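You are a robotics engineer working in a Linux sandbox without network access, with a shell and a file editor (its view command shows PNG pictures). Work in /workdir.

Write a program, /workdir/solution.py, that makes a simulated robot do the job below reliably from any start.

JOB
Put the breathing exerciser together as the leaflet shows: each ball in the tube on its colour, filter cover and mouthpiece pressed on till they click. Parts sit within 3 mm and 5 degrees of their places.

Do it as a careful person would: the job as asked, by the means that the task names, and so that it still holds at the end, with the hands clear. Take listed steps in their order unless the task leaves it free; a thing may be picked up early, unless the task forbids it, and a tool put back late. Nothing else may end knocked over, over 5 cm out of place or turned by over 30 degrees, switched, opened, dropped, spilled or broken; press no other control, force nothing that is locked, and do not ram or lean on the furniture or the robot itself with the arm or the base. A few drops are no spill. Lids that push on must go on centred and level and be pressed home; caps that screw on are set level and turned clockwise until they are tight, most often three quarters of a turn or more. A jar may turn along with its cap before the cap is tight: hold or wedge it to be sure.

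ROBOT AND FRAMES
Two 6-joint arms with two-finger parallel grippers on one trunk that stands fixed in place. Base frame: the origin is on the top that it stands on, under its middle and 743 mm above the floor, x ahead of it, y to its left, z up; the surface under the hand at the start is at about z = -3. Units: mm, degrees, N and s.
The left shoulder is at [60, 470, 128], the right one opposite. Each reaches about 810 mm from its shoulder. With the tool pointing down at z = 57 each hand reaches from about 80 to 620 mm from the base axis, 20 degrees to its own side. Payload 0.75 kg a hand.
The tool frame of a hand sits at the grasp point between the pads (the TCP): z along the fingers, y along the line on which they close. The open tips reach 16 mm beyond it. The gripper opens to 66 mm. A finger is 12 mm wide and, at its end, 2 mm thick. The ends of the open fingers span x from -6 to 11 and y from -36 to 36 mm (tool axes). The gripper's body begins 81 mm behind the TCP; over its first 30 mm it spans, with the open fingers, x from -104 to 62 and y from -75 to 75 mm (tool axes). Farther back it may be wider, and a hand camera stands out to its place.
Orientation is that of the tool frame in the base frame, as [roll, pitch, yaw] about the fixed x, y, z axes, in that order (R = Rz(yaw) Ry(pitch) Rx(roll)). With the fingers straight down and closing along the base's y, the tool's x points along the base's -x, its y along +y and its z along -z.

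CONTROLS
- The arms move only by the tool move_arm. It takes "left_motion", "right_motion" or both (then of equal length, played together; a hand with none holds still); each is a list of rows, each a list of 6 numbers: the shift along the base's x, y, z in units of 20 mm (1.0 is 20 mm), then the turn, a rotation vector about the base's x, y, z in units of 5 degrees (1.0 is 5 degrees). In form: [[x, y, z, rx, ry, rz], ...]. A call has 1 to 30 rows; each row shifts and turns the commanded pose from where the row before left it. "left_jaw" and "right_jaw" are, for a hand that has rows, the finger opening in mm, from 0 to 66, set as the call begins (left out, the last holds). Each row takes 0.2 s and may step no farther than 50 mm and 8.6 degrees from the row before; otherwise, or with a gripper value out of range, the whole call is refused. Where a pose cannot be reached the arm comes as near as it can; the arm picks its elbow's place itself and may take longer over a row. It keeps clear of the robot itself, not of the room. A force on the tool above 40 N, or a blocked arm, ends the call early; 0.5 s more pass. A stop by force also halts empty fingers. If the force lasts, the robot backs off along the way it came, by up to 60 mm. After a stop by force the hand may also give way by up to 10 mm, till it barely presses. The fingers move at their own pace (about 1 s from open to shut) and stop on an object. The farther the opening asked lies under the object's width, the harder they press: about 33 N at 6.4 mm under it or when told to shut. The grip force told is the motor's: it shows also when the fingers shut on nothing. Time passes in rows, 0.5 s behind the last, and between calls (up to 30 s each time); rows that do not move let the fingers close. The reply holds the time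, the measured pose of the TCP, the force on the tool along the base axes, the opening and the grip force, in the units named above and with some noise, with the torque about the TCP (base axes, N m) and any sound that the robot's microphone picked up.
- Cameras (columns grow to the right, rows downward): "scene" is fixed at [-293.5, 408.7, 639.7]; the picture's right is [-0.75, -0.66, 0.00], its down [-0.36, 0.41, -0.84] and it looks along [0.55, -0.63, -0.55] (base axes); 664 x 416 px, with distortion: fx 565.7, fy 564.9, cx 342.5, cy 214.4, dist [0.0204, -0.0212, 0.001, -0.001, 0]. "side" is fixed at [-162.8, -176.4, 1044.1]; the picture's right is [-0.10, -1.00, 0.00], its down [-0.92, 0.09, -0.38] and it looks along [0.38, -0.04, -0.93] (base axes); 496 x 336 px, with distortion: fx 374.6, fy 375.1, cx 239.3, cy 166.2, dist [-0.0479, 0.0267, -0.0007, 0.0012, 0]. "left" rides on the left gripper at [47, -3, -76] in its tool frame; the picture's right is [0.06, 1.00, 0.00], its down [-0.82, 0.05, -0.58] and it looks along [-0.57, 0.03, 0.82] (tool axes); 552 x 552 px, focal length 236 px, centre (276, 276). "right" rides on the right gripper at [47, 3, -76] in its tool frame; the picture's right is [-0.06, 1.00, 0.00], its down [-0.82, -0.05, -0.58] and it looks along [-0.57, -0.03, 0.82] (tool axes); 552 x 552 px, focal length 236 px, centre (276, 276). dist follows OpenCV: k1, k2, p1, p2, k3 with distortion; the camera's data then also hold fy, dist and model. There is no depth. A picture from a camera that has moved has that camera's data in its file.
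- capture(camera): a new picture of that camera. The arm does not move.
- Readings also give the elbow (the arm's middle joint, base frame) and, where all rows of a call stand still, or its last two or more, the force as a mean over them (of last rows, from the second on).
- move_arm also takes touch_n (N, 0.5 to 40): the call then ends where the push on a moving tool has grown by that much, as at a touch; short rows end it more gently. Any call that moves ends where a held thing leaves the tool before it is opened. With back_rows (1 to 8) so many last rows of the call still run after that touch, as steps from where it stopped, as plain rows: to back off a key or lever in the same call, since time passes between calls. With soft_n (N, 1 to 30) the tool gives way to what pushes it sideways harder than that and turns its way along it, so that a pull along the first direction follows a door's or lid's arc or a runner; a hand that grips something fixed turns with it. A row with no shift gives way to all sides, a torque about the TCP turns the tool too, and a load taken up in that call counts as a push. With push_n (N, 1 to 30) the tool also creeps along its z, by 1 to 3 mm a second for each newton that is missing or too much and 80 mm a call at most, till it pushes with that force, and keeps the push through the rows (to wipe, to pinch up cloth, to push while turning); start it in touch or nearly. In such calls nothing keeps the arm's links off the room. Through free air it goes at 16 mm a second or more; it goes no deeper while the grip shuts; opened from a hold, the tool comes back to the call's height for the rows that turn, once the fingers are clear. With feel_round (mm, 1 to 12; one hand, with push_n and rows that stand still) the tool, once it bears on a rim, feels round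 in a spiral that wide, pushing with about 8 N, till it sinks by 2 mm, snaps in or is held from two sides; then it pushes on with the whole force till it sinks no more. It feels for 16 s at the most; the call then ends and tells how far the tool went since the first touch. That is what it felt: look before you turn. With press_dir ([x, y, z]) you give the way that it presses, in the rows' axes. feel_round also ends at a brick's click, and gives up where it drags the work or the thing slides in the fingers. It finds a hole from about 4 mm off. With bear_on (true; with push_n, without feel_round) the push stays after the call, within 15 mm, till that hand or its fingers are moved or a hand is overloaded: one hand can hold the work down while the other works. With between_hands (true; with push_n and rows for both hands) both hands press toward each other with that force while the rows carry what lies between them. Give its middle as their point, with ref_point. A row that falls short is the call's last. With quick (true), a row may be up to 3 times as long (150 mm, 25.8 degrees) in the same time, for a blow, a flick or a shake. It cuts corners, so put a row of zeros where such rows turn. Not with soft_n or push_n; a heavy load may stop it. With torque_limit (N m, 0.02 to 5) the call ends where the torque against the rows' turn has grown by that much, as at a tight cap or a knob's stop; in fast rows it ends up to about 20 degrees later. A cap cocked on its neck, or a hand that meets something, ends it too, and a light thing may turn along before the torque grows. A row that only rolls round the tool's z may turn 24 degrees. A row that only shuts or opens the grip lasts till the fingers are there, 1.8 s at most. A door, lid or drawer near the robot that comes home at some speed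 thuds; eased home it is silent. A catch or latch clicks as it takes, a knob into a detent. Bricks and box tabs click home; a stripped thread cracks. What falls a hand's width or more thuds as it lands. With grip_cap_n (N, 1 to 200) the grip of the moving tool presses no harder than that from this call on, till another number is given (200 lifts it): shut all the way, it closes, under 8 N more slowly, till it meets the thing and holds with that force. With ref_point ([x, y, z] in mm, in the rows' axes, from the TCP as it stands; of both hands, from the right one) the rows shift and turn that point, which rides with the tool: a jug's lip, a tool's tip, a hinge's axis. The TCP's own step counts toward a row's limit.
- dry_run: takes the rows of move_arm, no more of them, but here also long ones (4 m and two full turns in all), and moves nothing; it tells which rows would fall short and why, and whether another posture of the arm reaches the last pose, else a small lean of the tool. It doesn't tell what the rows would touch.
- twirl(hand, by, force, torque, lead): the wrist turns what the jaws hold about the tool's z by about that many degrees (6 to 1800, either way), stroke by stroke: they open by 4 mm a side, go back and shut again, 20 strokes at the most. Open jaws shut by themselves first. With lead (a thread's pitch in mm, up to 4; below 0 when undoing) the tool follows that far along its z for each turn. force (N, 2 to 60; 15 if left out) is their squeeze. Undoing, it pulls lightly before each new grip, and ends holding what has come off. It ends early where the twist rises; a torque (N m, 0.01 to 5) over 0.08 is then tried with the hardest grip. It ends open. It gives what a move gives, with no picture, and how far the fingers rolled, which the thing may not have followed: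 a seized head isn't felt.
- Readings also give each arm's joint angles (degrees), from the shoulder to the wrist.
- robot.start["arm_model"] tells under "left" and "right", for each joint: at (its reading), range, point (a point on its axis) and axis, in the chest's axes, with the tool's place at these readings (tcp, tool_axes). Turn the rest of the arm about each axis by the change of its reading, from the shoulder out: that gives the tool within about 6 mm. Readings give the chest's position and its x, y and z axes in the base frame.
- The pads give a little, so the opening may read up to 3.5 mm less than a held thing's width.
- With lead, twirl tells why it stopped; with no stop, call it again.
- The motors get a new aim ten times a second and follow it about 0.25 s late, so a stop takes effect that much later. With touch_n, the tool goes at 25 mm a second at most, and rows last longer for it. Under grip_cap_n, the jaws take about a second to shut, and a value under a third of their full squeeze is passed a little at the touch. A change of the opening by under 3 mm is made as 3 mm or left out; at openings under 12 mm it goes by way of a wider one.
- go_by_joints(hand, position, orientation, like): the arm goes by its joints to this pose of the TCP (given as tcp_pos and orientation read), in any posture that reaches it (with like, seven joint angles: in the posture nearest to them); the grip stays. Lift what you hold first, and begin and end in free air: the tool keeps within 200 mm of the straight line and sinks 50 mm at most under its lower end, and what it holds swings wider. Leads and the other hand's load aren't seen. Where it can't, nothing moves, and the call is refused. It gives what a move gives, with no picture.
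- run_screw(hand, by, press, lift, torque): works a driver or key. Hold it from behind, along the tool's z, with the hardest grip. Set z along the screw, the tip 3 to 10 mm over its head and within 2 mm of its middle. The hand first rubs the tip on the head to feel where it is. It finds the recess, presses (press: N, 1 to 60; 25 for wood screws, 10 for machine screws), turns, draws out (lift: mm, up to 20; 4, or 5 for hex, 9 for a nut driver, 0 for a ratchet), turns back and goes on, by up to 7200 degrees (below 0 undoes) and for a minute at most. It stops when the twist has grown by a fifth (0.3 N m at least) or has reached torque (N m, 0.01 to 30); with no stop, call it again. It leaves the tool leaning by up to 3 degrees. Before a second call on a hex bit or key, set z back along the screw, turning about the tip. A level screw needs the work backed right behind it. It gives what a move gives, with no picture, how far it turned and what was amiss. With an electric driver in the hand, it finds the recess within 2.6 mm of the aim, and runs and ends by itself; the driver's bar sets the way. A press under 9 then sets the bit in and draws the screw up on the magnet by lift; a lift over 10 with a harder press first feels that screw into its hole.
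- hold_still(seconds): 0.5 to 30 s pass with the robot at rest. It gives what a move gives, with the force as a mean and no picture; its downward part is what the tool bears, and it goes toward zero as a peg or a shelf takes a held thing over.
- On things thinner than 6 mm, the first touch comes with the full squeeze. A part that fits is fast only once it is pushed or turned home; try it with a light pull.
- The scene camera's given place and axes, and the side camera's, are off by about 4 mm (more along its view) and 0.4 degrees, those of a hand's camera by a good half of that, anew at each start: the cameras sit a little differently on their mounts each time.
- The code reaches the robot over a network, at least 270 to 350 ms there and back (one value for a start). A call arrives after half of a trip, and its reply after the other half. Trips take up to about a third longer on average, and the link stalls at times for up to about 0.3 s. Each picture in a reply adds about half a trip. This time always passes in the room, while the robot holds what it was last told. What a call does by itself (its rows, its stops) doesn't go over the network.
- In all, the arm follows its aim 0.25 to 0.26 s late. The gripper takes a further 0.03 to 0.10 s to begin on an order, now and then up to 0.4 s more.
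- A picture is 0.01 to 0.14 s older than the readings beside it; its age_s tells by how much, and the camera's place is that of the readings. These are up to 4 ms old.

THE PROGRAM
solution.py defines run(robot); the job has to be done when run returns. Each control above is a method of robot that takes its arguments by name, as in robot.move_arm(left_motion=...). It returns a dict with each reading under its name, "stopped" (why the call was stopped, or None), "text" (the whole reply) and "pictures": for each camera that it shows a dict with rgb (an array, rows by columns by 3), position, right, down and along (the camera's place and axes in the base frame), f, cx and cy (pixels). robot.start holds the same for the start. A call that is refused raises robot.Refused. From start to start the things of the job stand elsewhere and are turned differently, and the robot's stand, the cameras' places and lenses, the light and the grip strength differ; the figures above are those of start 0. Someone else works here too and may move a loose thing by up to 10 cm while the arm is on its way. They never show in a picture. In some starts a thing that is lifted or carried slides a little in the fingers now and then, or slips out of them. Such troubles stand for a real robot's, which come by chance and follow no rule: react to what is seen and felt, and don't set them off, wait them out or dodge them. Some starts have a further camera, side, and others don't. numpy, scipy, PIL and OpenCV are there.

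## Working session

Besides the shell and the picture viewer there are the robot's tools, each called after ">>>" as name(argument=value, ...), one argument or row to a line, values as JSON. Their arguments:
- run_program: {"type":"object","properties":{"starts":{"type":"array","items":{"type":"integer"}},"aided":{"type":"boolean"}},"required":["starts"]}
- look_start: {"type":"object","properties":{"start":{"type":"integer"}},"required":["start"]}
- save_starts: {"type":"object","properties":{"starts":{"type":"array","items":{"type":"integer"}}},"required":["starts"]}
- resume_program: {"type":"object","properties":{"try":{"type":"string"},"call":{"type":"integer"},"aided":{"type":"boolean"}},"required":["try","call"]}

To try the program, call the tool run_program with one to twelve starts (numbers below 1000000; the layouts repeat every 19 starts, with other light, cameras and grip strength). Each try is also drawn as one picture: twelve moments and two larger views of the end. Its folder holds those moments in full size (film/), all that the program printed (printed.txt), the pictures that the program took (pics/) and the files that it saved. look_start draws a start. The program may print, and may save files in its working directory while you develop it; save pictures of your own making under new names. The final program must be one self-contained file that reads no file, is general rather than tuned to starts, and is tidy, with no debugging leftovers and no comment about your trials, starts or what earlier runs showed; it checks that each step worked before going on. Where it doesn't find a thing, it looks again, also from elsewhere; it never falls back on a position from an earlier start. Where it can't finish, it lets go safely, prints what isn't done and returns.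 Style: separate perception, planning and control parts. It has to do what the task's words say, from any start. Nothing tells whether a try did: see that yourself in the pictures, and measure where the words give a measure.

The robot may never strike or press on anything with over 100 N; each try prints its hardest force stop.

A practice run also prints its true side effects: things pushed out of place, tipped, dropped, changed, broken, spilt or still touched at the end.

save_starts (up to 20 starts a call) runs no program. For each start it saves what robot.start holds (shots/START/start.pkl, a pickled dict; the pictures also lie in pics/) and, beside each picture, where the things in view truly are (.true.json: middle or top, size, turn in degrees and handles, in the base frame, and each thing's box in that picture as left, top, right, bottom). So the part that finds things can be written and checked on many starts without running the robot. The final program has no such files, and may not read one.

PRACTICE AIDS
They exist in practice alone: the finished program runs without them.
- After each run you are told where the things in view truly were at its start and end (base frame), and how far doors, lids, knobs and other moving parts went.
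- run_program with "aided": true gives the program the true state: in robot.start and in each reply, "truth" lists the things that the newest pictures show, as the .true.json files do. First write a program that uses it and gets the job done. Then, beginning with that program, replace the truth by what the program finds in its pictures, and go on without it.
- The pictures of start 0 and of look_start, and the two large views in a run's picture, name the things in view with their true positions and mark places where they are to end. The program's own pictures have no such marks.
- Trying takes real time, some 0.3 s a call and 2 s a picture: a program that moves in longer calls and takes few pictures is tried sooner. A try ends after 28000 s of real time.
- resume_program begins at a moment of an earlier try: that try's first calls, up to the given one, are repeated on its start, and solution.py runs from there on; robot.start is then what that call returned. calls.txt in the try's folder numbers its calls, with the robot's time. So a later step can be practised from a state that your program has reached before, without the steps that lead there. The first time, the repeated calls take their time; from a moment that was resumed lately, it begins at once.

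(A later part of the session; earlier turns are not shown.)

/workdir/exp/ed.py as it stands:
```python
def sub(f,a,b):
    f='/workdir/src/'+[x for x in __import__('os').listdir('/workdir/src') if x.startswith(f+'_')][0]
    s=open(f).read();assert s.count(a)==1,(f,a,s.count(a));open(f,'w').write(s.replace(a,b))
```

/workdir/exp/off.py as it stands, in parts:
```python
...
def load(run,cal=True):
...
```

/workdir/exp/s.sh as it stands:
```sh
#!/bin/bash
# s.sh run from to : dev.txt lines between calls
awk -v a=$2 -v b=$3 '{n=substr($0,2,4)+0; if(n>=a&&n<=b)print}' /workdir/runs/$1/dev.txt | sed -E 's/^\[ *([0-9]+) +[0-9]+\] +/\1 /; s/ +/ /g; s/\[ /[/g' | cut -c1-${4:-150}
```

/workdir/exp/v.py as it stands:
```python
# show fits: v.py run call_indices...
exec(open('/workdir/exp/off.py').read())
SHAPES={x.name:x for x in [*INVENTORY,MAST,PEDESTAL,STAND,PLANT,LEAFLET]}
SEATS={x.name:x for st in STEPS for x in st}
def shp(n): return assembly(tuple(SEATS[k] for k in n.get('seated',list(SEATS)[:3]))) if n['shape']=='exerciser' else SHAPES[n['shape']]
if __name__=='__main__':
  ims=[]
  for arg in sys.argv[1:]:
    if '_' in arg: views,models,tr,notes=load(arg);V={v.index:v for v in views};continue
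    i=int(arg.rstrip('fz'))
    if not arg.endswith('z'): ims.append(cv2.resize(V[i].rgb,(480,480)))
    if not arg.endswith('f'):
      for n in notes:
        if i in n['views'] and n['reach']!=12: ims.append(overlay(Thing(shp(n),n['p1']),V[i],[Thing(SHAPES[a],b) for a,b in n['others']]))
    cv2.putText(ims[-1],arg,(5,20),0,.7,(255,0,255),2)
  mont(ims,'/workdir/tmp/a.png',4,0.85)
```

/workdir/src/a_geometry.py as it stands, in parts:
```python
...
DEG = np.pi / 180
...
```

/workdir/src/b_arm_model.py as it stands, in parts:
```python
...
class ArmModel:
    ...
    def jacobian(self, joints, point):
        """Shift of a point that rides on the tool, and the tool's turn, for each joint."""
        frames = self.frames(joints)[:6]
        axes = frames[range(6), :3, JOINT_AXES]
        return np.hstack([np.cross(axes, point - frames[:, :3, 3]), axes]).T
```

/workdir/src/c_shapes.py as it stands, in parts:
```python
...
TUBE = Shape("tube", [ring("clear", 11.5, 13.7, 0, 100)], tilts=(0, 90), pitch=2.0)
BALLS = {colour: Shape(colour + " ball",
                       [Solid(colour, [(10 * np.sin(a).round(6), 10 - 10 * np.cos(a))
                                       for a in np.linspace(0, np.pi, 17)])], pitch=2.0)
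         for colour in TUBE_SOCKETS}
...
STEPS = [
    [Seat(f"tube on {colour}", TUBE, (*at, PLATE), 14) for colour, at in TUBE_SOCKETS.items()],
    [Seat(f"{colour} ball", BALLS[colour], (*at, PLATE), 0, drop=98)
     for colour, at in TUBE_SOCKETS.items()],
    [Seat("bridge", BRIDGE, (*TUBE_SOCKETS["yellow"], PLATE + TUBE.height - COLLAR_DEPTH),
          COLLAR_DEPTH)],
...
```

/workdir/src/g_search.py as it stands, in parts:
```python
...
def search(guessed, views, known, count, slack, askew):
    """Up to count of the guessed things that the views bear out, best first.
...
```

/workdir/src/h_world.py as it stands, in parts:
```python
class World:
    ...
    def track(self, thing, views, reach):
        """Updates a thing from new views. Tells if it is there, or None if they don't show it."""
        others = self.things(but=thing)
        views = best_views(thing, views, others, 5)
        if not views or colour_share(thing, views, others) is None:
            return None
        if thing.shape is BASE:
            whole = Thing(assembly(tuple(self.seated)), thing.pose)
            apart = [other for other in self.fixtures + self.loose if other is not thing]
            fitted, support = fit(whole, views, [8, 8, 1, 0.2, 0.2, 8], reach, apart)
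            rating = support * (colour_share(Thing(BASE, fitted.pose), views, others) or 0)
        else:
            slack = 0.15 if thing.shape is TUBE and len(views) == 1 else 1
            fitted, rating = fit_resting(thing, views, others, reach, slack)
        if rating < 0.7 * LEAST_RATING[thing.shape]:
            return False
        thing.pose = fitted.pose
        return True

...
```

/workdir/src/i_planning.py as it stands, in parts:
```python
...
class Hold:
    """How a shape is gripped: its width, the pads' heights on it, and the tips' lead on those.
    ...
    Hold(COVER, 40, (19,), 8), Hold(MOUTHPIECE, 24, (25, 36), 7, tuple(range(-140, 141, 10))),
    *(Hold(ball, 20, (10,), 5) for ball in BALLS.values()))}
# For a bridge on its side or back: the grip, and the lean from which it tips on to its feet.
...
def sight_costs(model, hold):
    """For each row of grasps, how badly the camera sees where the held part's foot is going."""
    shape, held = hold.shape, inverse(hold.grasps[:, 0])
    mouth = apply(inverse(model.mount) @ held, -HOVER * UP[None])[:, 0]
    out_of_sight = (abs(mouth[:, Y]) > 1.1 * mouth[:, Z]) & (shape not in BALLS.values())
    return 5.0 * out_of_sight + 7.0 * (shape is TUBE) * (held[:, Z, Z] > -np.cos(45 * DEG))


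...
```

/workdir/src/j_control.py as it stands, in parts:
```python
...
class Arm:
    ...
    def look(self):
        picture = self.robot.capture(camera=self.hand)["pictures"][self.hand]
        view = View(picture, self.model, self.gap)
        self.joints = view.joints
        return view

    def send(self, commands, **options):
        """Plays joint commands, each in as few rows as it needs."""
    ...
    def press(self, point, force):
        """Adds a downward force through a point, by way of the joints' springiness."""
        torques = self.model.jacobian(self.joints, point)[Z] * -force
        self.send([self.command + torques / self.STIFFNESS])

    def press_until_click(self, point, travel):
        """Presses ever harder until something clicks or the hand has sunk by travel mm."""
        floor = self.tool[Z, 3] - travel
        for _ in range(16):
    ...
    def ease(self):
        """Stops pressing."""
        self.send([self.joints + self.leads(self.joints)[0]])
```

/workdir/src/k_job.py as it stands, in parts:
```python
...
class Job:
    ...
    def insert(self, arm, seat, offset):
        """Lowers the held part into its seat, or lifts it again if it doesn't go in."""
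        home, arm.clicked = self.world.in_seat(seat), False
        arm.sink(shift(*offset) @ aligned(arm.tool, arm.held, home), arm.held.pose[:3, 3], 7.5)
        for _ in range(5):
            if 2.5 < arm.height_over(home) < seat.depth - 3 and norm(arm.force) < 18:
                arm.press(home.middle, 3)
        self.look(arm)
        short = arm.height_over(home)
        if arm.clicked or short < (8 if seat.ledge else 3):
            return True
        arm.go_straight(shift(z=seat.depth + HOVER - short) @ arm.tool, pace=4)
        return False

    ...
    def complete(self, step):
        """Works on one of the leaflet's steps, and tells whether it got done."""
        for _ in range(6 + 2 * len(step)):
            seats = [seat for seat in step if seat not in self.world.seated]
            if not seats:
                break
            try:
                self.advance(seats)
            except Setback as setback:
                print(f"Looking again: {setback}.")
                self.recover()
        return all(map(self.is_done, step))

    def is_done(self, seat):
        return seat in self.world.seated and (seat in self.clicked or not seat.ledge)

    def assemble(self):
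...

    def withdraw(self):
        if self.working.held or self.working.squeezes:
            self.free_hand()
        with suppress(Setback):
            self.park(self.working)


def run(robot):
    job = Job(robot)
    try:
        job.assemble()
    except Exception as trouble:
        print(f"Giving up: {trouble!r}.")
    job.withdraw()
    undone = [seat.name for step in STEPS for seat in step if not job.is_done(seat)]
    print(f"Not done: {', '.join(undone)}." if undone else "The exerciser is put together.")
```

```bash
cd /workdir && echo 18; grep -n INJECT runs/017_start18/dev.txt | tail -1;  awk '/INJECT filter cover/{f=1} f' runs/017_start18/dev.txt | sed -E 's/^\[ *([0-9]+) +[0-9]+\] +/\1 /; s/ +/ /g; s/\[ /[/g' | grep -v travel | cut -c1-200 | head -70
```

```text
18
333:[476   736] INJECT filter cover [205.5 -76.4 187.6]
476 INJECT filter cover [205.5 -76.4 187.6]
476 SETBACK the filter cover was dropped on purpose
478 gap 66 65.9 0.0
488 refresh 8.8s base[188.8 -10.7 12. ]t0 drying board[409.5 248. 11.2]t1 mouthpiece[381.9 -152.5 12.6]t93
534 refresh 12.0s base[188.4 -12.3 13.8]t0 drying board[408.3 247.6 11.4]t1 mouthpiece[381.7 -152.4 12.6]t93 filter cover[506.1 -72.2 20.5]t89
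534 PICK filter cover right cost 104.9 [506.1 -72.2 20.5] -> [410. -60. 20.] tilt 11 10 held [22.4 0. 4.7]
536 gap 55.0 54.7 0.0
537 fit filter cover [506.7 -71.4 19.3] d [0.6 0.8 -1.2] [0.2 -0.2 0.8] 0.74
539 fit filter cover [506.5 -71.6 19.4] d [-0.2 -0.2 0.1] [0. -0.1 -0.3] 0.71
543 home_in 4 [0.3 -0.8 -0.2 -0.4 -0.2 0. ]
544 gap 31 38.9 32.7
546 fit filter cover held [508.8 -71.1 45.4] d [2.1 1.1 -0.1] [0.4 -0.5 -0.4] 0.77
548 fit filter cover held [409.6 -60.1 50. ] d [0.1 -0.1 -0.1] [0.1 0.1 0. ] 0.73
548 fit filter cover held [408.5 -59.4 50.9] d [-1. 0.6 0.8] [0.6 1. 0.1] 0.69
552 home_in 4 [-0.1 0.6 -0.2 0.2 -0.2 -0.2]
553 sink/press 0 [391.1 -48.5 20.8] F [-0.2 0. 1.9] gap 38.9
554 sink/press 0 [390.1 -49.9 17.8] F [-5.3 -5.7 2.4] gap 38.9
555 sink/press 0 [390.1 -49.9 17.8] F [-4.1 -4.2 4.9] gap 38.9
556 sink/press 0 [390.7 -49.3 17.8] F [-1.8 -3.9 6. ] gap 38.9
558 gap 55.0 54.7 0.2
559 PICK filter cover right cost 3.8 [410. -60. 20.] -> [142.9 -76.2 34.6] tilt 30 60 held [20.2 0. 17.5]
561 gap 55.0 54.7 0.0
562 fit filter cover [406.4 -58.2 19.2] d [-3.6 1.8 -0.8] [-0.2 -0.4 0.1] 0.82
564 fit filter cover [406.3 -58.2 19.1] d [-0.1 0. -0.1] [-0.3 -0.5 -0.1] 0.84
569 home_in 5 [0.2 0.6 1.4 0.2 -0.1 -0.1]
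570 gap 31 38.2 32.7
572 fit filter cover held [407.1 -57.9 54.8] d [0.2 -0.3 -1.1] [-0.7 -1. 0.3] 0.94
574 fit filter cover held [141.2 -76.4 80.4] d [0.1 0.1 0.1] [0.2 -0.2 -0.1] 0.94
574 fit exerciser [189.1 -11.4 61.2] d [0.7 1. -1.6] [-0.1 -0. -0.2] 0.84
576 fit filter cover held [143.2 -74.5 68.2] d [-0. 0.2 0. ] [0.3 -0.5 -0. ] 0.95
581 home_in 5 [0. -0.5 -1. -0.1 0.3 -0. ]
582 sink/press 0 [143.1 -76. 33.2] F [1.3 -3. 1.1] gap 38.2
583 sink/press 0 [143.6 -74.3 32.9] F [0.4 -1. 1.5] gap 38.2
584 sink/press 0 [144.1 -74. 32.6] F [0.5 1.2 1.1] gap 38.2
585 sink/press 0 [145. -76.4 30.9] F [0.8 -1.2 1. ] gap 38.2
586 sink/press 0 [142.6 -74.9 30.2] F [-2. 0. 1.3] gap 38.2
587 sink/press 0 [141.9 -74.3 27.5] F [0.5 1. 2.3] gap 38.2
588 sink/press 0 [142.5 -74.6 24.4] F [0.3 2.3 2. ] gap 38.2
589 sink/press 0 [143.1 -74.3 22.7] F [0.7 1.1 2.7] gap 38.2
590 sink/press 0 [143.3 -74.9 20.2] F [1.1 1.9 2.3] gap 38.2
591 sink/press 0 [143. -74.8 17.7] F [0.6 1.3 3. ] gap 38.2
592 sink/press 0 [143.4 -74.8 15.1] F [1.3 2.6 2.9] gap 38.2
593 sink/press 0 [143.4 -74.5 14. ] F [0. -0.2 5. ] gap 38.2
594 sink/press 0 [143.4 -74.1 13.7] F [-1. -5.2 10.3] gap 38.2
595 sink/press 3 [143.3 -74. 13.4] F [1.4 -2.9 11.1] gap 38.2
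596 fit filter cover held [143.3 -75. 34.7] d [0.1 0.1 -0. ] [-0.1 -0.1 -0. ] 0.95
596 PUSH filter cover True short 1.6 [0. 0.2] 15
597 sink/press 3.5 [139.2 -79.3 38.7] F [-1. -4.9 18.7] gap 38.2
598 sink/press 3.5 [139.2 -79.4 38.6] F [1.1 -5.3 21.5] gap 38.2
599 sink/press 3.5 [139.3 -79.3 38.5] F [-0.8 -4.7 24.9] gap 38.2
600 sink/press 3.5 [139.3 -79.2 38.3] F [0.2 -4.8 29.8] gap 38.2
601 sink/press 3.5 [139.3 -79.3 37.3] F [1. -0.8 32.6] gap 37.8
603 gap 55.0 54.7 0.0
605 gap 0 14.8 33.2
606 sink/press 3.5 [136.2 -80.6 60.4] F [-0.2 3.3 0.4] gap 14.8
607 sink/press 3.5 [136.2 -80.6 60.4] F [-1. 1.6 3.8] gap 14.8
608 sink/press 3.5 [136.3 -80.7 60.4] F [3. 5.1 5. ] gap 14.8
609 sink/press 3.5 [136.2 -80.6 60.4] F [0.6 -0.8 12.5] gap 14.8
610 sink/press 3.5 [136.3 -80.6 60.5] F [0.4 -0.6 15.8] gap 14.8
611 sink/press 3.5 [136.4 -80.5 60.5] F [1.2 -0.9 20.9] gap 14.8
612 sink/press 3.5 [136.4 -80.9 59.2] F [4.4 2.6 22. ] gap 14.8
613 sink/press 3.5 [136.2 -80.8 58.2] F [2.6 3.5 25. ] gap 14.8
614 sink/press 3.5 [136.2 -80.8 58.2] F [4.1 1.6 28.3] gap 14.8
615 sink/press 3.5 [136.3 -80.9 57.4] F [3.1 4.5 34.2] gap 14.8
617 gap 55.0 54.7 0.1
619 gap 0 14.8 33.1
620 sink/press 3.5 [138.1 -80.3 60.4] F [-2.1 2.4 1. ] gap 14.8
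621 sink/press 3.5 [138.1 -80.3 60.5] F [-0.6 4.1 3.2] gap 14.8
622 sink/press 3.5 [138.1 -80.4 60.5] F [1. 5.5 4.3] gap 14.8
623 sink/press 3.5 [138. -80.9 60.6] F [2.7 6.5 7.7] gap 14.8
```

```bash
cd /workdir && awk '/INJECT mouth/{f=1} f' runs/017_start5/dev.txt | sed -E 's/^\[ *([0-9]+) +[0-9]+\] +/\1 /; s/ +/ /g; s/\[ /[/g' | grep -v travel | cut -c1-170 | head -60
```

```text
513 INJECT mouthpiece [161.1 -143.5 96.2]
513 SETBACK the mouthpiece was dropped on purpose
515 gap 66 65.5 0.1
525 refresh 4.0s base[239.2 79.3 13.5]t0 drying board[427.1 339. 15. ]t2 mouthpiece[28.8 -155.2 14.2]t93
525 PICK mouthpiece right cost 3.1 [28.8 -155.2 14.2] -> [185.2 22.4 65.5] tilt 33 60 held [25.4 0. 21.5]
527 gap 39.0 38.6 0.1
528 fit mouthpiece [27.1 -155.8 12.4] d [-1.7 -0.6 -1.8] [0. 0.2 -0.3] 0.86
530 fit mouthpiece [27.7 -156. 12.9] d [0.6 -0.1 0.5] [0. 0.1 0.1] 0.90
534 home_in 4 [0. 0.5 0.3 0.1 -0. -0. ]
535 gap 15 22.3 32.8
537 fit mouthpiece held [28.4 -155.8 39. ] d [-0.4 0.1 0.1] [0.1 -0.1 0.3] 0.91
539 fit mouthpiece held [225.3 -6.3 107.2] d [-0.1 0.3 -0. ] [-0.2 -0.1 0.1] 0.85
541 fit mouthpiece held [201.9 -67.6 108.2] d [-0.1 0.1 -0.1] [0.6 0.3 0. ] 0.87
541 fit exerciser [237.3 79.1 62.6] d [-2.2 0. 0.1] [-0.5 -0.2 -0.5] 0.69
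544 fit mouthpiece held [182.2 23.5 91.2] d [-0. 0. -0.] [-0.1 -0. -0. ] 0.91
547 home_in 3 [0. -0.6 0.1 0.1 -0.3 -0.1]
548 sink/press 0 [182.1 21.7 57.2] F [0.3 0. 2.2] gap 22.3
549 sink/press 0 [182.4 23.3 55.2] F [-1.2 -0.8 1.5] gap 22.3
550 sink/press 0 [182.8 22.7 53.8] F [-1.6 -2. 1.5] gap 22.3
551 sink/press 0 [182.7 22.7 53.4] F [-1.4 -2.1 2.9] gap 22.3
552 sink/press 0 [182.3 23. 52.3] F [-1.7 -3.7 3.2] gap 22.3
553 sink/press 0 [182.4 23.6 51.6] F [-1.7 -4.7 5.1] gap 22.3
554 sink/press 0 [182.4 23.7 51.3] F [-2.1 -8.3 8.4] gap 22.3
555 sink/press 3 [182.5 24. 47.2] F [-0.3 -3.6 4.8] gap 22.3
556 sink/press 3 [182.2 24.2 46.2] F [-0.7 -3.8 11.2] gap 22.3
557 sink/press 3 [182.4 24. 45.7] F [-1. -1. 11.8] gap 22.3
558 sink/press 3 [182.4 23.9 45.2] F [-0.2 0.7 14.8] gap 22.3
559 sink/press 3 [182.3 24.1 44.4] F [0.3 0.4 16.8] gap 22.3
560 fit mouthpiece held [182.3 24. 66.3] d [0.1 -0.1 0.1] [-0.6 -0.2 0. ] 0.91
560 PUSH mouthpiece True short 0.4 [0. 0.5] 13
561 sink/press 3.5 [185. 18.6 74.3] F [-1.7 -1.6 20.4] gap 22.3
562 sink/press 3.5 [185. 18.4 73.9] F [0.4 0.1 25.8] gap 22.3
563 sink/press 3.5 [185. 18.6 73.6] F [-1.5 0.4 26.5] gap 22.3
564 sink/press 3.5 [185. 18.5 72.9] F [-2.5 -1.3 29. ] gap 22.3
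565 sink/press 3.5 [184.7 18.6 71.8] F [-1.5 -0.2 29.2] gap 22.5
566 sink/press 3.5 [185.1 18. 69.3] F [-0.9 2.1 31.8] gap 22.3
567 sink/press 3.5 [185.2 17.6 67.9] F [-0.1 7.3 32.8] gap 22.3
569 gap 39.0 39.1 0.0
571 gap 0 22.3 32.7
572 sink/press 3.5 [185.6 14.8 67. ] F [1.6 4.3 0.6] gap 22.3
573 sink/press 3.5 [185.5 14.8 67. ] F [2.8 7.4 1.7] gap 22.3
574 sink/press 3.5 [185.4 14.8 67. ] F [2.4 4.4 7.2] gap 22.3
575 sink/press 3.5 [185.4 14.8 67. ] F [1.3 3.6 9.9] gap 22.3
576 sink/press 3.5 [185.4 14.8 67. ] F [0.1 1.4 14.7] gap 22.3
577 sink/press 3.5 [185.3 14.8 67. ] F [0.7 2.1 19. ] gap 22.3
578 sink/press 3.5 [185.3 14.8 66.9] F [0.8 3. 23.1] gap 22.3
579 sink/press 3.5 [185.4 14.9 66.9] F [0.6 3. 27.1] gap 22.3
580 sink/press 3.5 [185.4 14.9 66.8] F [-0.5 -0.3 31.1] gap 22.3
581 sink/press 3.5 [185. 14.5 65.7] F [0.6 3.6 31. ] gap 22.5
582 sink/press 3.5 [184.9 14.4 65.2] F [0.4 5.4 32.3] gap 22.3
584 gap 39.0 39.3 0.0
586 gap 0 22.3 32.7
587 sink/press 3.5 [185.5 18.3 69.9] F [-1. 0.9 0.5] gap 22.3
588 sink/press 3.5 [185.5 18.3 69.9] F [0.4 -1.4 3.8] gap 22.3
589 sink/press 3.5 [185.5 18.3 69.9] F [0.5 -1.6 8.5] gap 22.3
590 sink/press 3.5 [185.4 18.3 69.9] F [-0.4 4.4 9.3] gap 22.3
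591 sink/press 3.5 [185.3 18.3 69.8] F [-1.5 0.5 13.1] gap 22.3
592 sink/press 3.5 [185.3 18.4 69.8] F [-0.5 0.6 18.1] gap 22.3
593 sink/press 3.5 [185.4 18.4 69.8] F [-1.1 -3. 22.8] gap 22.3
594 sink/press 3.5 [185.4 18.6 69.4] F [-1.3 -2.6 27.2] gap 22.3
```

```bash
cd /workdir && python - <<'E'
import pickle,numpy as np,glob
for run,nm,a,b in (('017_start18','cover',592,636),('017_start5','mouth',555,604)):
    L=pickle.load(open(f'runs/{run}/log.pkl','rb'))
    print(run,[(i,n,r.get('heard')) for i,(n,k,r) in enumerate(L) if r.get('heard') or 'heard' in r['text']])
    for i,(n,k,r) in enumerate(L):
        if a<=i<b and n=='capture': print(i,[(t['name'],t['centre'],t['tilt'],t['foot_top_z']) for t in r['truth'] if any(x in t['name'] for x in ('cover','mouth','base','filter'))])
    print([t for t in r['truth'] if nm in t['name']])
print(L[560][2].keys(),L[560][2]['text'])
E
```

```text
017_start18 [(180, 'move_arm', 'thud'), (280, 'move_arm', 'thud'), (298, 'move_arm', 'thud'), (330, 'move_arm', 'thud'), (347, 'move_arm', 'thud'), (416, 'move_arm', 'thud'), (475, 'move_arm', 'thud')]
596 [('exerciser base', [188.0, -13.0, 8.0], 0, [-5.0, 21.0]), ('filter', [142.0, -77.0, 19.0], 180, [7.0, 31.0]), ('filter cover', [142.0, -77.0, 30.0], 1, [8.0, 52.0]), ('mouthpiece', [381.0, -155.0, 9.0], 93, [-7.0, 25.0])]
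634 [('exerciser base', [186.0, -15.0, 8.0], 0, [-5.0, 21.0]), ('filter', [140.0, -78.0, 19.0], 180, [7.0, 31.0]), ('filter cover', [140.0, -79.0, 30.0], 0, [8.0, 52.0]), ('mouthpiece', [381.0, -155.0, 9.0], 93, [-7.0, 25.0])]
[{'name': 'filter cover', 'centre': [140.0, -79.0, 30.0], 'size': [40.0, 40.0, 44.0], 'yaw': 93.0, 'tilt': 0, 'foot_top_z': [8.0, 52.0]}]
017_start5 [(202, 'move_arm', 'thud'), (220, 'move_arm', 'thud'), (255, 'move_arm', 'thud'), (278, 'move_arm', 'thud'), (494, 'move_arm', 'snap')]
560 [('exerciser base', [241.0, 78.0, 7.0], 0, [-6.0, 20.0]), ('filter', [186.0, 22.0, 18.0], 180, [6.0, 30.0]), ('filter cover', [186.0, 22.0, 28.0], 0, [6.0, 50.0]), ('mouthpiece', [186.0, 22.0, 60.0], 1, [34.0, 85.0])]
602 [('exerciser base', [242.0, 78.0, 7.0], 0, [-6.0, 20.0]), ('filter', [187.0, 22.0, 18.0], 180, [6.0, 30.0]), ('filter cover', [187.0, 22.0, 28.0], 0, [6.0, 50.0]), ('mouthpiece', [187.0, 22.0, 59.0], 0, [34.0, 84.0])]
[{'name': 'mouthpiece', 'centre': [187.0, 22.0, 59.0], 'size': [29.0, 29.0, 50.0], 'yaw': 37.0, 'tilt': 0, 'foot_top_z': [34.0, 84.0]}]
dict_keys(['stopped', 'text', 'taken', 'truth', 'pictures']) taken
```

```bash
cd /workdir && cat > exp/snaps.py <<'E'
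import pickle,numpy as np,glob,sys
from scipy.spatial.transform import Rotation as R
for pat in sys.argv[1:]:
  for f in sorted(glob.glob(f'/workdir/runs/{pat}*/log.pkl')):
    L=[x for x in pickle.load(open(f,'rb')) if isinstance(x,tuple) and x[0]=='move_arm'];o=[]
    for i,(n,k,r) in enumerate(L):
        if 'snap' in str(r.get('heard')):
            h='left' if 'left_motion' in k else 'right'
            t=np.degrees(np.arccos(-R.from_euler('xyz',r[h+'_orientation'],degrees=True).as_matrix()[2,2]))
            o.append(f"t{t:.0f} g{r[h+'_finger_gap']:.0f} F{L[i-1][2][h+'_wrist_force'][2]:.0f}>{r[h+'_wrist_force'][2]:.0f} dz{r[h+'_tcp_pos'][2]-L[i-1][2][h+'_tcp_pos'][2]:.1f}")
    print(f.split('/')[3],' | '.join(o))
E
python exp/snaps.py 012 013 014 015 017
```

```text
012_start2 
012_start3 
012_start4 t20 g38 F20>22 dz-1.0 | t52 g23 F16>14 dz-2.9
012_start5 t20 g39 F8>8 dz-1.2
012_start6 
012_start7 t12 g38 F14>15 dz-0.9 | t40 g23 F19>21 dz-1.2
014_start10 t17 g39 F14>15 dz-1.7 | t47 g23 F17>2 dz-0.7
014_start11 t20 g39 F9>13 dz-1.1 | t50 g23 F16>18 dz-4.3
014_start12 
014_start13 t19 g38 F17>17 dz-0.6 | t75 g23 F15>17 dz-1.5
014_start14 t40 g38 F18>22 dz-0.8 | t59 g23 F16>17 dz-3.7
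014_start15 t20 g39 F15>18 dz-0.9 | t69 g22 F15>15 dz-1.9
014_start8 t10 g14 F19>19 dz-1.1 | t53 g22 F15>15 dz-3.2
014_start9 t19 g38 F15>16 dz-1.5 | t50 g22 F20>19 dz-3.0
015_start12 t46 g38 F13>22 dz-0.9
015_start16 t22 g38 F17>19 dz-1.0 | t37 g22 F19>27 dz-0.9
015_start17 t19 g38 F19>19 dz-1.5 | t49 g23 F16>14 dz-2.5
015_start18 t62 g38 F11>13 dz-0.9 | t50 g23 F18>20 dz-1.6
015_start2 t45 g39 F10>14 dz-1.0 | t84 g22 F20>19 dz-3.9
015_start3 t20 g38 F14>14 dz-0.8
015_start5 t61 g38 F13>14 dz-1.0 | t59 g22 F15>16 dz-4.4
015_start6 t20 g39 F20>19 dz-3.6 | t19 g23 F16>17 dz-3.2
017_start12 t48 g38 F18>20 dz-1.2 | t47 g22 F15>16 dz-1.7
017_start16 t20 g38 F16>18 dz-0.8 | t35 g23 F16>20 dz-1.3
017_start17 t19 g38 F22>20 dz-1.1 | t69 g22 F18>16 dz-3.1
017_start18 
017_start2 t25 g39 F8>17 dz-1.3 | t75 g22 F18>22 dz-1.2
017_start3 t50 g38 F15>20 dz-1.0 | t59 g22 F16>19 dz-1.4
017_start5 t61 g38 F14>12 dz-0.9
017_start6 t19 g38 F17>18 dz-1.8 | t40 g22 F12>16 dz-2.2
```

```bash
cd /workdir && grep -E "PICK|SETBACK|INJECT|PUSH|exerciser" runs/017_start6/dev.txt | sed -E 's/^\[ *([0-9]+) +[0-9]+\] +/\1 /; s/ +/ /g; s/\[ /[/g' | cut -c1-130 | sed -n 7,40p; python - <<'E'
import pickle,numpy as np
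L=pickle.load(open('/workdir/runs/017_start6/log.pkl','rb'));last=None
for i,(n,k,r) in enumerate(L):
    for t in r.get('truth') or []:
        if 'board' in t['name'] and t['centre']!=last: print(i,t['centre']);last=t['centre']
E
```

```text
105 fit exerciser [447.3 5.5 11.8] d [0.1 0.1 0.1] [-0.2 -0.1 -0.1] 0.78
132 PUSH tube on green True short 0.3 [2. -3.9] 13
136 fit exerciser [447.4 5.3 54.6] d [0.1 -0.1 -0.3] [0. -0.1 0.1] 0.76
136 PICK tube left cost 2.6 [336.5 201.4 14.9] -> [407.2 -58.5 60.5] tilt 50 40 held [-50.9 -0. 73.1]
149 fit exerciser [447.6 5.8 54.2] d [0.2 0.5 -0.4] [0.1 0.2 -0.2] 0.95
174 PUSH tube on red True short 1.4 [-0.8 0.6] 16
178 fit exerciser [448.4 5.7 54. ] d [0.9 -0.1 -0.2] [-0.1 -0.1 0.3] 0.79
178 PICK tube left cost 3.4 [474.2 401.4 12.5] -> [428.1 -17.8 59.9] tilt 50 40 held [-50.9 0. 73.1]
193 fit exerciser [447.2 5.4 55. ] d [-1.2 -0.3 1.1] [0.2 0.1 -0.1] 0.82
210 PUSH tube on yellow False short 33.8 [-0.2 0.3] 8
212 fit exerciser [447.3 5.5 55. ] d [0.1 0.1 0. ] [0. 0.1 0. ] 0.82
226 PUSH tube on yellow False short 32.7 [1.4 -0.5] 9
228 fit exerciser [447.4 5.7 55.2] d [0.1 0.2 0.2] [-0. -0. -0.] 0.81
251 PUSH tube on yellow False short 35.6 [0.4 -1.4] 12
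253 fit exerciser [447.3 5.2 54.8] d [-0.1 -0.5 -0.4] [0. -0. 0.] 0.83
273 PUSH tube on yellow False short 36.0 [1.9 0.5] 15
275 fit exerciser [447.4 5.4 54.9] d [0.1 0.2 0.1] [-0. -0. 0.] 0.83
291 PUSH tube on yellow False short 31.1 [-0.8 -0.1] 10
293 fit exerciser [447.3 5.4 55. ] d [-0.1 -0. 0.1] [-0. 0.1 -0. ] 0.82
303 PUSH tube on yellow False short 32.0 [0.8 -0.2] 4
305 fit exerciser [447.3 5. 55. ] d [0. -0.3 0. ] [0. -0. 0.] 0.86
317 PUSH tube on yellow False short 27.0 [-0.7 -0.9] 7
319 fit exerciser [447.5 5.3 55.1] d [0.2 0.3 0.1] [-0. 0. -0.1] 0.86
333 PUSH tube on yellow False short 34.7 [-0.8 1.6] 9
335 fit exerciser [447.4 5.2 55.1] d [-0.1 -0.1 -0. ] [-0. -0. 0.] 0.82
356 PUSH tube on yellow False short 32.4 [0.3 -1.1] 16
356 SETBACK the tube on yellow doesn't go home
380 PICK tube left cost 1.9 [250. 280. 50.] -> [427.8 -18.7 60.9] tilt 20 20 held [32.8 0. 87.9]
395 fit exerciser [447.7 4.8 54.8] d [-0.3 -0.1 -0.1] [-0. -0.1 -0.1] 0.81
408 PUSH tube on yellow True short 1.2 [-0.5 1.1] 9
412 fit exerciser [447.6 4.7 55. ] d [-0.1 -0. 0.2] [0. -0.1 0.2] 0.76
412 PICK yellow ball left cost 2.2 [294.1 91.1 10. ] -> [427.3 -18.8 118.9] tilt 0 30 held [3.7 0. 21.1]
429 fit exerciser [447.6 4.4 55.4] d [-0. -0.3 0.4] [0.1 0.1 -0. ] 0.71
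440 PICK red ball left cost 2.2 [284. 355.4 10. ] -> [407.9 -59.8 119.3] tilt 0 30 held [3.7 0. 21.1]
0 [474.0, 235.0, 7.0]
476 [474.0, 229.0, 7.0]
```

```bash
cd /workdir && exp/s.sh 017_start6 186 211 120; echo; exp/s.sh 017_start6 116 133 110; exp/s.sh 017_start6 464 477 120; python exp/v.py 017_start6 210 132
```

```text
187 home_in 4 [-0.1 0.5 -0.3 0. 0.1 0.1]
188 gap 19 26.2 26.4
190 fit tube held [473. 400.6 40.6] d [0.3 1.3 1.6] [-0.1 0.1 -0. ] 0.81
192 travel left [431. -12. 131.4] err [-0.6 -0.1 -0.9 0.1 0.1 -0.1] 0.4s
193 fit tube held [428. -17.8 92.1] d [-0.4 0.4 -1. ] [-0.1 0.7 0.1] 0.77
193 fit exerciser [447.2 5.4 55. ] d [-1.2 -0.3 1.1] [0.2 0.1 -0.1] 0.82
195 fit tube held [427.6 -17.4 84.9] d [-0.4 -0.1 0.9] [-0.4 0.5 0.1] 0.76
202 home_in 7 [0.5 0.2 -1.1 0.1 -0.1 -0.2]
203 sink/press 0 [428.3 -18.9 25.8] F [1.7 -0.4 1.3] gap 26.2
204 sink/press 0 [428.2 -18.2 25.2] F [4.3 -4.1 3.6] gap 26.2
205 sink/press 0 [428.1 -18.1 25.2] F [2.7 -1.2 5.9] gap 26.2
206 sink/press 0 [428.1 -18.2 25.2] F [-2.7 2.8 4.9] gap 26.2
207 sink/press 0 [428.2 -18.4 25.2] F [-1.2 1.8 7.3] gap 26.2
208 sink/press 0 [428.2 -18.3 25.2] F [-1.1 1.2 7.7] gap 26.2
209 fit tube held [427.9 -17.8 75.6] d [-0.5 0.4 0.1] [0.6 0.9 -0. ] 0.77
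210 PUSH tube on yellow False short 33.8 [-0.2 0.3] 8
211 travel left [429.7 -13.2 132.5] err [-0.6 1.2 -3.9 0.2 0.4 0.3] 0.0s

119 home_in 12 [-0.1 -0.2 1.6 -0. 0. -0.1]
120 sink/press 0 [448.1 20.7 28.2] F [0.2 0.2 2.4] gap 26.8
121 sink/press 0 [446.8 23.6 25.4] F [-5.8 8.1 -1.7] gap 26.8
122 sink/press 0 [448.2 21.9 23.8] F [3. -3.6 2. ] gap 26.8
123 sink/press 0 [447.5 20.8 22.8] F [4.3 -4.8 1.7] gap 26.8
124 sink/press 0 [447.6 20.5 22.7] F [-1.2 2.9 0.6] gap 26.8
125 sink/press 0 [447.8 20.3 22.3] F [1.8 -1.2 2.1] gap 26.8
126 sink/press 0 [447.7 20.9 18.8] F [1.5 -1.2 1.8] gap 26.8
127 sink/press 0 [447.5 20.8 16.5] F [0.4 -1.2 3. ] gap 26.8
128 sink/press 0 [446.1 22.8 11. ] F [-5.1 4.8 -0.3] gap 26.6
129 sink/press 0 [446.2 22.3 10.9] F [-2.6 1.6 3.2] gap 26.6
130 sink/press 0 [446.8 21.6 10.9] F [0.6 -0.6 4.7] gap 26.6
131 sink/press 0 [448.3 20. 11.1] F [0.2 0. 7.7] gap 26.6
132 fit tube held [448.5 19.2 61.2] d [0.5 -0.7 -0.2] [-0.7 -0.3 -0. ] 0.75
132 PUSH tube on green True short 0.3 [2. -3.9] 13
464 travel left [260. 470. 300.] err [1.8 2.1 1.2 -0. -0.3 0.2] 0.0s
465 travel right [466.1 -62.6 153.3] err [1.4 3.8 1. -0.1 0. 0.2] 0.0s
466 BALL True [0 0 0 0 0 0 0 49]
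467 travel right [260. -470. 300.] err [-0.9 0.8 -4.7 -0. -0.2 -0. ] 0.0s
467 PICK green ball left cost 2.3 [415.3 166.5 18.3] -> [447.4 21. 119. ] tilt 0 20 held [3.7 -0. 21.1]
468 travel left [418.9 165.6 89.4] err [-0.2 -1.1 -1.5 0.1 0.1 0.1] 0.0s
469 gap 35.0 35.4 0.1
470 fit green ball [416.2 166. 16.5] d [0.9 -0.6 -1.8] [0. -0. -1.6] 0.93
472 fit green ball [416.8 165.9 15.1] d [0.6 -0.1 -1.4] [0. 0. -1.1] 1.00
475 home_in 3 [-0.8 0.3 0.5 0.1 0.1 -0.1]
476 gap 11 18.4 21.2Traceback (most recent call last):
  File "/workdir/exp/v.py", line 11, in <module>
    if not arg.endswith('z'): ims.append(cv2.resize(V[i].rgb,(480,480)))
                                                    ~^^^
KeyError: 210
```

View /workdir/tmp/a.png

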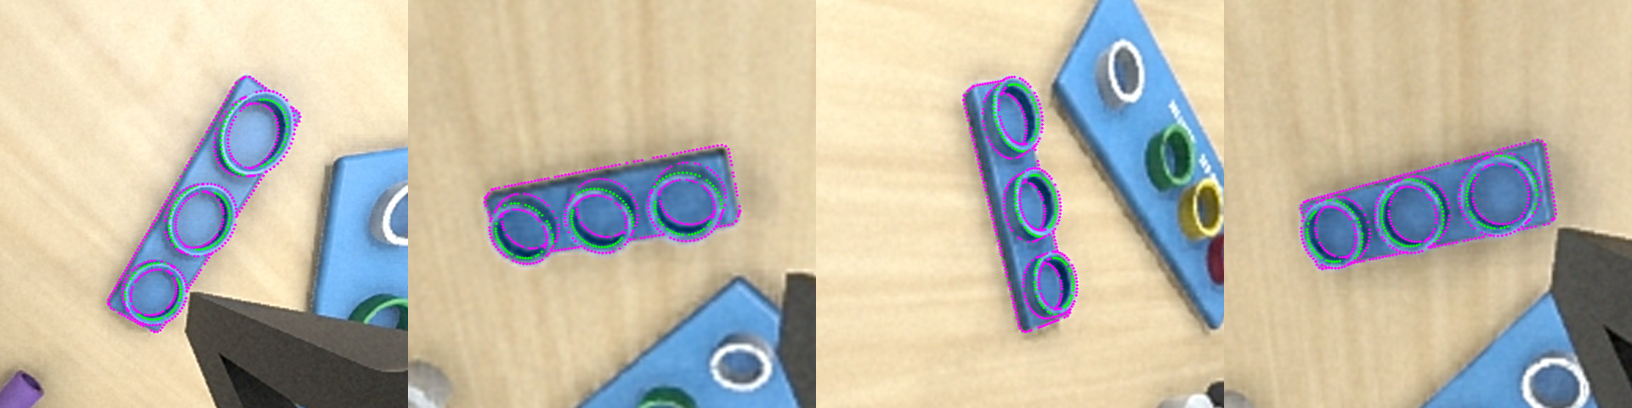

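```bash
cd /workdir && python exp/v.py 017_start6 195 209; python - <<'E'
import pickle,numpy as np
L=pickle.load(open('/workdir/runs/017_start6/log.pkl','rb'));last=None
for i in (132,209,225,250,272,290,302,316,332,355):
    print(i,[(t['centre'],t['tilt'],t['yaw']) for t in L[i][2]['truth'] if 'tube' in t['name'] and (t['centre'][2]>62 or i<140) or 'base' in t['name']])
for i in range(470,478): print(i,L[i][0],L[i][2].get('left_wrist_force'),[(t['centre']) for t in L[i][2].get('truth',[]) if 'board' in t['name'] or 'green' in t['name']])
E
```

```text
132 [([446.0, 5.0, 9.0], 0, 64.0), ([335.0, 200.0, 10.0], 90, -12.0), ([472.0, 401.0, 10.0], 90, -9.0), ([446.0, 21.0, 58.0], 2, 40.0)]
209 [([446.0, 4.0, 9.0], 0, 64.0), ([427.0, -22.0, 72.0], 3, 109.0)]
225 [([446.0, 4.0, 9.0], 0, 64.0), ([426.0, -22.0, 72.0], 3, 109.0)]
250 [([446.0, 4.0, 9.0], 0, 64.0), ([425.0, -21.0, 72.0], 3, 109.0)]
272 [([446.0, 4.0, 9.0], 0, 64.0), ([428.0, -22.0, 72.0], 3, 109.0)]
290 [([446.0, 4.0, 9.0], 0, 64.0), ([428.0, -21.0, 72.0], 4, 109.0)]
302 [([446.0, 4.0, 9.0], 0, 64.0), ([427.0, -24.0, 72.0], 4, 109.0)]
316 [([446.0, 4.0, 9.0], 0, 64.0), ([425.0, -24.0, 72.0], 6, 109.0)]
332 [([446.0, 4.0, 9.0], 0, 64.0), ([427.0, -22.0, 72.0], 5, 110.0)]
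355 [([446.0, 4.0, 9.0], 0, 64.0), ([428.0, -27.0, 73.0], 9, 109.0)]
470 capture None [[414.0, 166.0, 14.0], [474.0, 235.0, 7.0]]
471 move_arm [1.2, -0.3, 1.7] [[414.0, 166.0, 14.0], [474.0, 235.0, 7.0]]
472 capture None [[414.0, 166.0, 14.0], [474.0, 235.0, 7.0]]
473 move_arm [0.4, 0.6, 1.3] [[414.0, 166.0, 14.0], [474.0, 235.0, 7.0]]
474 move_arm [0.8, -0.2, 1.7] [[414.0, 166.0, 14.0], [474.0, 235.0, 7.0]]
475 move_arm [2.6, -2.3, 8.7] [[414.0, 166.0, 14.0], [474.0, 235.0, 7.0]]
476 move_arm [3.4, -2.0, 8.1] [[416.0, 168.0, 14.0], [474.0, 229.0, 7.0]]
477 move_arm [0.6, 0.0, -4.2] [[414.0, 168.0, 41.0], [474.0, 229.0, 7.0]]
```

View /workdir/tmp/a.png

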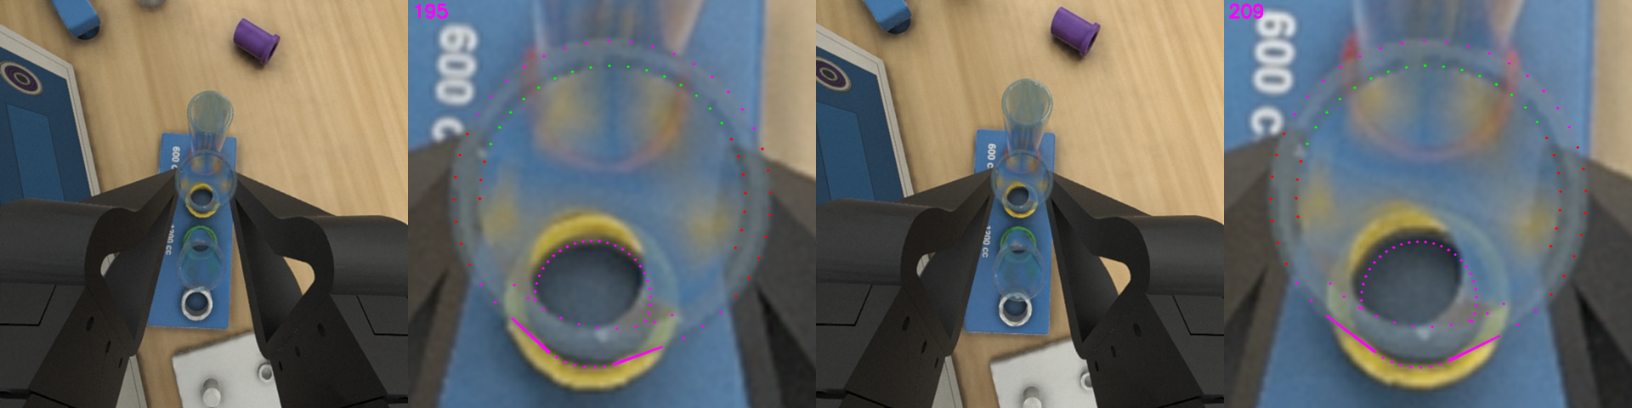

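```bash
cd /workdir && cat > exp/stat.py <<'E'
import pickle,numpy as np,glob,sys,re,collections
S=collections.defaultdict(list)
for pat in sys.argv[1:]:
  for f in sorted(glob.glob(f'/workdir/runs/{pat}*/dev.txt')):
    cur=None
    for l in open(f):
        m=re.search(r'PICK (.*) (left|right) cost.*tilt (\d+) (\d+) held \[\s*(\S+)',l)
        if m: cur=(m[1],int(round(int(m[4]),-1))*(1 if float(m[5])<3.7 else -1));n=0
        m=re.search(r'PUSH .* (True|False)',l)
        if m:
            n+=1
            if m[1]=='True' or n==9: S[cur].append(n)
for k in sorted(S): print(k,''.join(map(str,S[k])))
E
python exp/stat.py 014 015 017
```

```text
('bridge', -20) 11111
('bridge', -10) 1111
('bridge', 0) 1111111111111
('bridge', 20) 11
('filter', -60) 15
('filter', -50) 11
('filter', -20) 11111
('filter', -10) 1112112111121
('filter', 40) 1
('filter', 50) 1
('filter cover', -60) 1111
('filter cover', -50) 111
('filter cover', -20) 1111111111
('filter cover', -10) 1
('filter cover', 20) 111
('filter cover', 40) 11
('mouthpiece', -80) 31
('mouthpiece', -70) 171
('mouthpiece', -60) 1221
('mouthpiece', -20) 1
('mouthpiece', 40) 111
('mouthpiece', 50) 1111111
('tube', -30) 112111
('tube', -20) 1111131121
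('tube', -10) 111111111111111111211
('tube', 0) 1111111111111111111111
('tube', 10) 11
('tube', 40) 11111111119
('tube', 70) 1
```

```bash
cd /workdir && cat > exp/stat2.py <<'E'
import pickle,numpy as np,glob,sys,re,collections
S=collections.defaultdict(list)
for pat in sys.argv[1:]:
  for f in sorted(glob.glob(f'/workdir/runs/{pat}*/dev.txt')):
    L=pickle.load(open(f.replace('dev.txt','log.pkl'),'rb'));cur=None
    for l in open(f):
        m=re.search(r'PICK (.*) (left|right) cost \S+ \[(.*?)\]',l)
        if m: cur=m[1];h=m[2];z0=float(m[3].split()[2]);z=z0
        m=re.search(r'fit (.*?)  \[(.*?)\]',l)
        if m and cur: z=float(m[2].split()[2])
        if cur and 'home_in' in l:
            i=int(l[1:5]);S[cur].append((z-z0,L[i][2][h+'_wrist_force'][2]));cur=None
for k in sorted(S):
    a=np.array(S[k]);print(k,len(a),'dz',np.percentile(a[:,0],(0,10,50,90,100)).round(1),'Fz',np.percentile(a[:,1],(50,90,100)).round(1))
E
mv exp/stat.py exp/stat1.py; python exp/stat2.py 014 015 017
```

```text
bridge 42 dz [-2.3 -1.1  0.   1.2  2.4] Fz [2.  3.  3.6]
filter 40 dz [-2.6 -1.7 -0.5  0.6  2.6] Fz [1.6 2.5 2.8]
filter cover 40 dz [-2.4 -1.1 -0.2  0.5  1.2] Fz [0.7 2.2 3.2]
green ball 30 dz [-3.8 -3.2 -2.6 -1.2  0.2] Fz [1.2 2.5 8.7]
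mouthpiece 31 dz [-2.8 -1.4 -0.4  0.9  2.5] Fz [1.7 2.8 6. ]
red ball 29 dz [-3.6 -3.3 -2.7 -1.5 -0.8] Fz [1.7 2.8 3.9]
tube 83 dz [-0.6 -0.2  0.1  0.2  0.7] Fz [1.4 2.7 3.5]
yellow ball 34 dz [-2.6 -2.  -1.   0.1  0.8] Fz [1.6 2.6 3.1]
```

```bash
cd /workdir && python - <<'E'
exec(open('exp/ed.py').read())
sub('h','''            slack = 0.15 if thing.shape is TUBE and len(views) == 1 else 1
''','''            # One view says little about the height of a tube or a ball.
            slack = 0.15 if thing.shape in (TUBE, *BALLS.values()) and len(views) == 1 else 1
''')
sub('i','(Hold(ball, 20, (10,), 5)','(Hold(ball, 20, (10,), 5.5)')
sub('i','-np.cos(45 * DEG))','-np.cos(35 * DEG))')
sub('j','''        """Adds a downward force through a point, by way of the joints' springiness."""
        torques = self.model.jacobian(self.joints, point)[Z] * -force
        self.send([self.command + torques / self.STIFFNESS])
''','''        """Adds a downward force through a point, by way of the joints' springiness.

        The call lingers, since a click between two calls isn't heard.
        """
        torques = self.model.jacobian(self.joints, point)[Z] * -force
        self.send([self.command + torques / self.STIFFNESS] * 6)
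''')
sub('k','''                arm.press(home.middle, 3)
        self.look(arm)
''','''                arm.press(home.middle, 3)
        arm.ease()
        self.look(arm)
''')
sub('k','''        return all(map(self.is_done, step))

    def is_done(self, seat):
        return seat in self.world.seated and (seat in self.clicked or not seat.ledge)
''','''        return set(step) <= set(self.world.seated)
''')
sub('k','''    def withdraw(self):''','''    def shortfalls(self):
        for seat in itertools.chain(*STEPS):
            if seat not in self.world.seated:
                yield f"the {seat.name} isn't in its place"
            elif seat.ledge and seat not in self.clicked:
                yield f"the {seat.name} is pressed on, but no click was heard"

    def withdraw(self):''')
sub('k','''    undone = [seat.name for step in STEPS for seat in step if not job.is_done(seat)]
    print(f"Not done: {', '.join(undone)}." if undone else "The exerciser is put together.")''','''    shortfalls = "; ".join(job.shortfalls())
    print(f"Not done: {shortfalls}." if shortfalls else "The exerciser is put together.")''')
E
grep -E "PICK|PUSH|exerciser" runs/017_start17/dev.txt | tail -22 | sed -E 's/^\[ *([0-9]+) +[0-9]+\] +/\1 /; s/ +/ /g; s/\[ /[/g' | cut -c1-120; grep -c "PUSH.*False" runs/01[457]*/dev.txt | grep -v ":[01]$"
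```

```text
406 fit exerciser [217.4 -192.4 61.8] d [0.4 0.2 0.2] [0.1 0. -0. ] 0.73
406 PICK filter cover right cost 2.1 [219.2 -388.4 23.3] -> [209.8 -270.3 33.2] tilt 20 20 held [-2.8 0. 25.9]
424 fit exerciser [217.1 -193.3 62.5] d [-0.2 -0.8 0.7] [0.1 0.1 0.2] 0.77
444 PUSH filter cover True short 2.1 [0.3 0.8] 13
455 fit exerciser [217.5 -193. 62.2] d [0.4 0.3 -0.3] [-0.2 0.1 -0.1] 0.70
455 PICK mouthpiece right cost 7.4 [241.2 -334.2 12.7] -> [209.9 -271. 64.8] tilt 13 80 held [28.3 0. 13.3]
481 PICK mouthpiece right cost 3.6 [356.6 -289.3 13.2] -> [209.6 -271. 65.5] tilt 23 70 held [27.2 -0. 17.6]
496 fit exerciser [218. -193.3 63.2] d [0.8 -0.3 0.7] [-0.2 -0.1 0.2] 0.66
509 PUSH mouthpiece False short 35.5 [-4. 0.] 7
513 fit exerciser [217.5 -193.4 62.8] d [-0.5 -0. -0.4] [0. -0. -0.2] 0.69
524 PUSH mouthpiece False short 34.6 [-1.5 0.9] 5
528 fit exerciser [217.6 -193.3 63. ] d [0.1 0. 0.3] [0. 0. -0.] 0.67
539 PUSH mouthpiece False short 34.5 [-2.7 0.1] 6
543 fit exerciser [217.8 -193.7 63. ] d [0.2 -0.4 -0. ] [-0. -0. 0.1] 0.68
555 PUSH mouthpiece False short 34.4 [-1.1 0.7] 5
559 fit exerciser [217.7 -193.4 63.2] d [-0.1 0.3 0.1] [0. -0. -0.] 0.66
572 PUSH mouthpiece False short 34.2 [-2. 0.6] 6
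576 fit exerciser [217.5 -193.4 63.1] d [-0.2 0. -0.1] [0. 0.1 -0. ] 0.67
587 PUSH mouthpiece False short 34.3 [-1.7 -0.2] 6
591 fit exerciser [217.8 -193.5 62.9] d [0.3 -0.1 -0.2] [-0. 0. 0.] 0.66
613 PUSH mouthpiece True short 1.0 [-1.3 1. ] 13
617 fit exerciser [218. -193.3 62.8] d [0.2 0.1 -0.1] [-0.2 -0.2 -0.2] 0.58
runs/014_start13/dev.txt:6
runs/015_start6/dev.txt:6
runs/017_start17/dev.txt:7
runs/017_start6/dev.txt:10
```

```bash
cd /workdir && exp/s.sh 017_start17 509 524 120; python exp/v.py 017_start17 516 513f 511f; python - <<'E'
import pickle,numpy as np
L=pickle.load(open('/workdir/runs/017_start17/log.pkl','rb'));last=None
for i in (516,519,523,538,554,571,586,601):
    print(i,[(t['centre'],t['tilt'],t['yaw']) for t in L[i][2]['truth'] if 'mouth' in t['name'] or 'cover' in t['name']])
E
```

```text
509 PUSH mouthpiece False short 35.5 [-4. 0.] 7
510 travel right [283. -268.3 115.2] err [0.3 -0.2 -0.2 0.3 -0. 0. ] 0.0s
511 fit mouthpiece held [278.5 -264. 108.5] d [0.3 -0.2 -0.1] [-0.5 -0.7 0. ] 0.96
512 travel right [267.1 -354.3 117.8] err [1.2 0.7 -0.8 -0.3 -0.2 -0. ] 0.0s
513 fit mouthpiece held [262.5 -349.2 111.6] d [-0.1 0.2 0.1] [0.3 0.2 0. ] 0.95
513 fit exerciser [217.5 -193.4 62.8] d [-0.5 -0. -0.4] [0. -0. -0.2] 0.69
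514 travel right [215.4 -276. 108. ] err [0.6 -1. -0.6 0. -0. -0. ] 0.0s
516 fit mouthpiece held [208.8 -271. 92.8] d [-0.2 0.1 0. ] [0.3 0.5 -0. ] 0.90
519 home_in 3 [-0.2 0.2 -0.5 -0.2 -0. -0.2]
520 sink/press 0 [210.2 -271.7 57.3] F [1.1 -0.1 2.2] gap 22.2
521 sink/press 0 [210.1 -270.7 56.2] F [0. 0.3 5.5] gap 22.2
522 sink/press 0 [209.7 -270.5 55.8] F [-0.2 0.1 7.7] gap 22.2
523 fit mouthpiece held [209.8 -270.4 80.8] d [0.2 -0.1 -0. ] [-0.1 -0.2 0. ] 0.87
524 PUSH mouthpiece False short 34.6 [-1.5 0.9] 5
516 [([204.0, -272.0, 26.0], 0, -128.0), ([204.0, -273.0, 84.0], 0, -147.0)]
519 [([204.0, -272.0, 26.0], 0, -128.0), ([206.0, -273.0, 74.0], 1, -147.0)]
523 [([204.0, -272.0, 26.0], 0, -128.0), ([205.0, -273.0, 72.0], 0, -147.0)]
538 [([204.0, -272.0, 26.0], 0, -128.0), ([205.0, -272.0, 72.0], 0, -147.0)]
554 [([204.0, -272.0, 26.0], 0, -128.0), ([207.0, -274.0, 73.0], 1, -147.0)]
571 [([204.0, -272.0, 26.0], 0, -128.0), ([205.0, -272.0, 71.0], 0, -147.0)]
586 [([204.0, -272.0, 26.0], 0, -128.0), ([204.0, -274.0, 72.0], 0, -147.0)]
601 [([204.0, -272.0, 26.0], 0, -128.0), ([205.0, -273.0, 74.0], 1, -146.0)]
```

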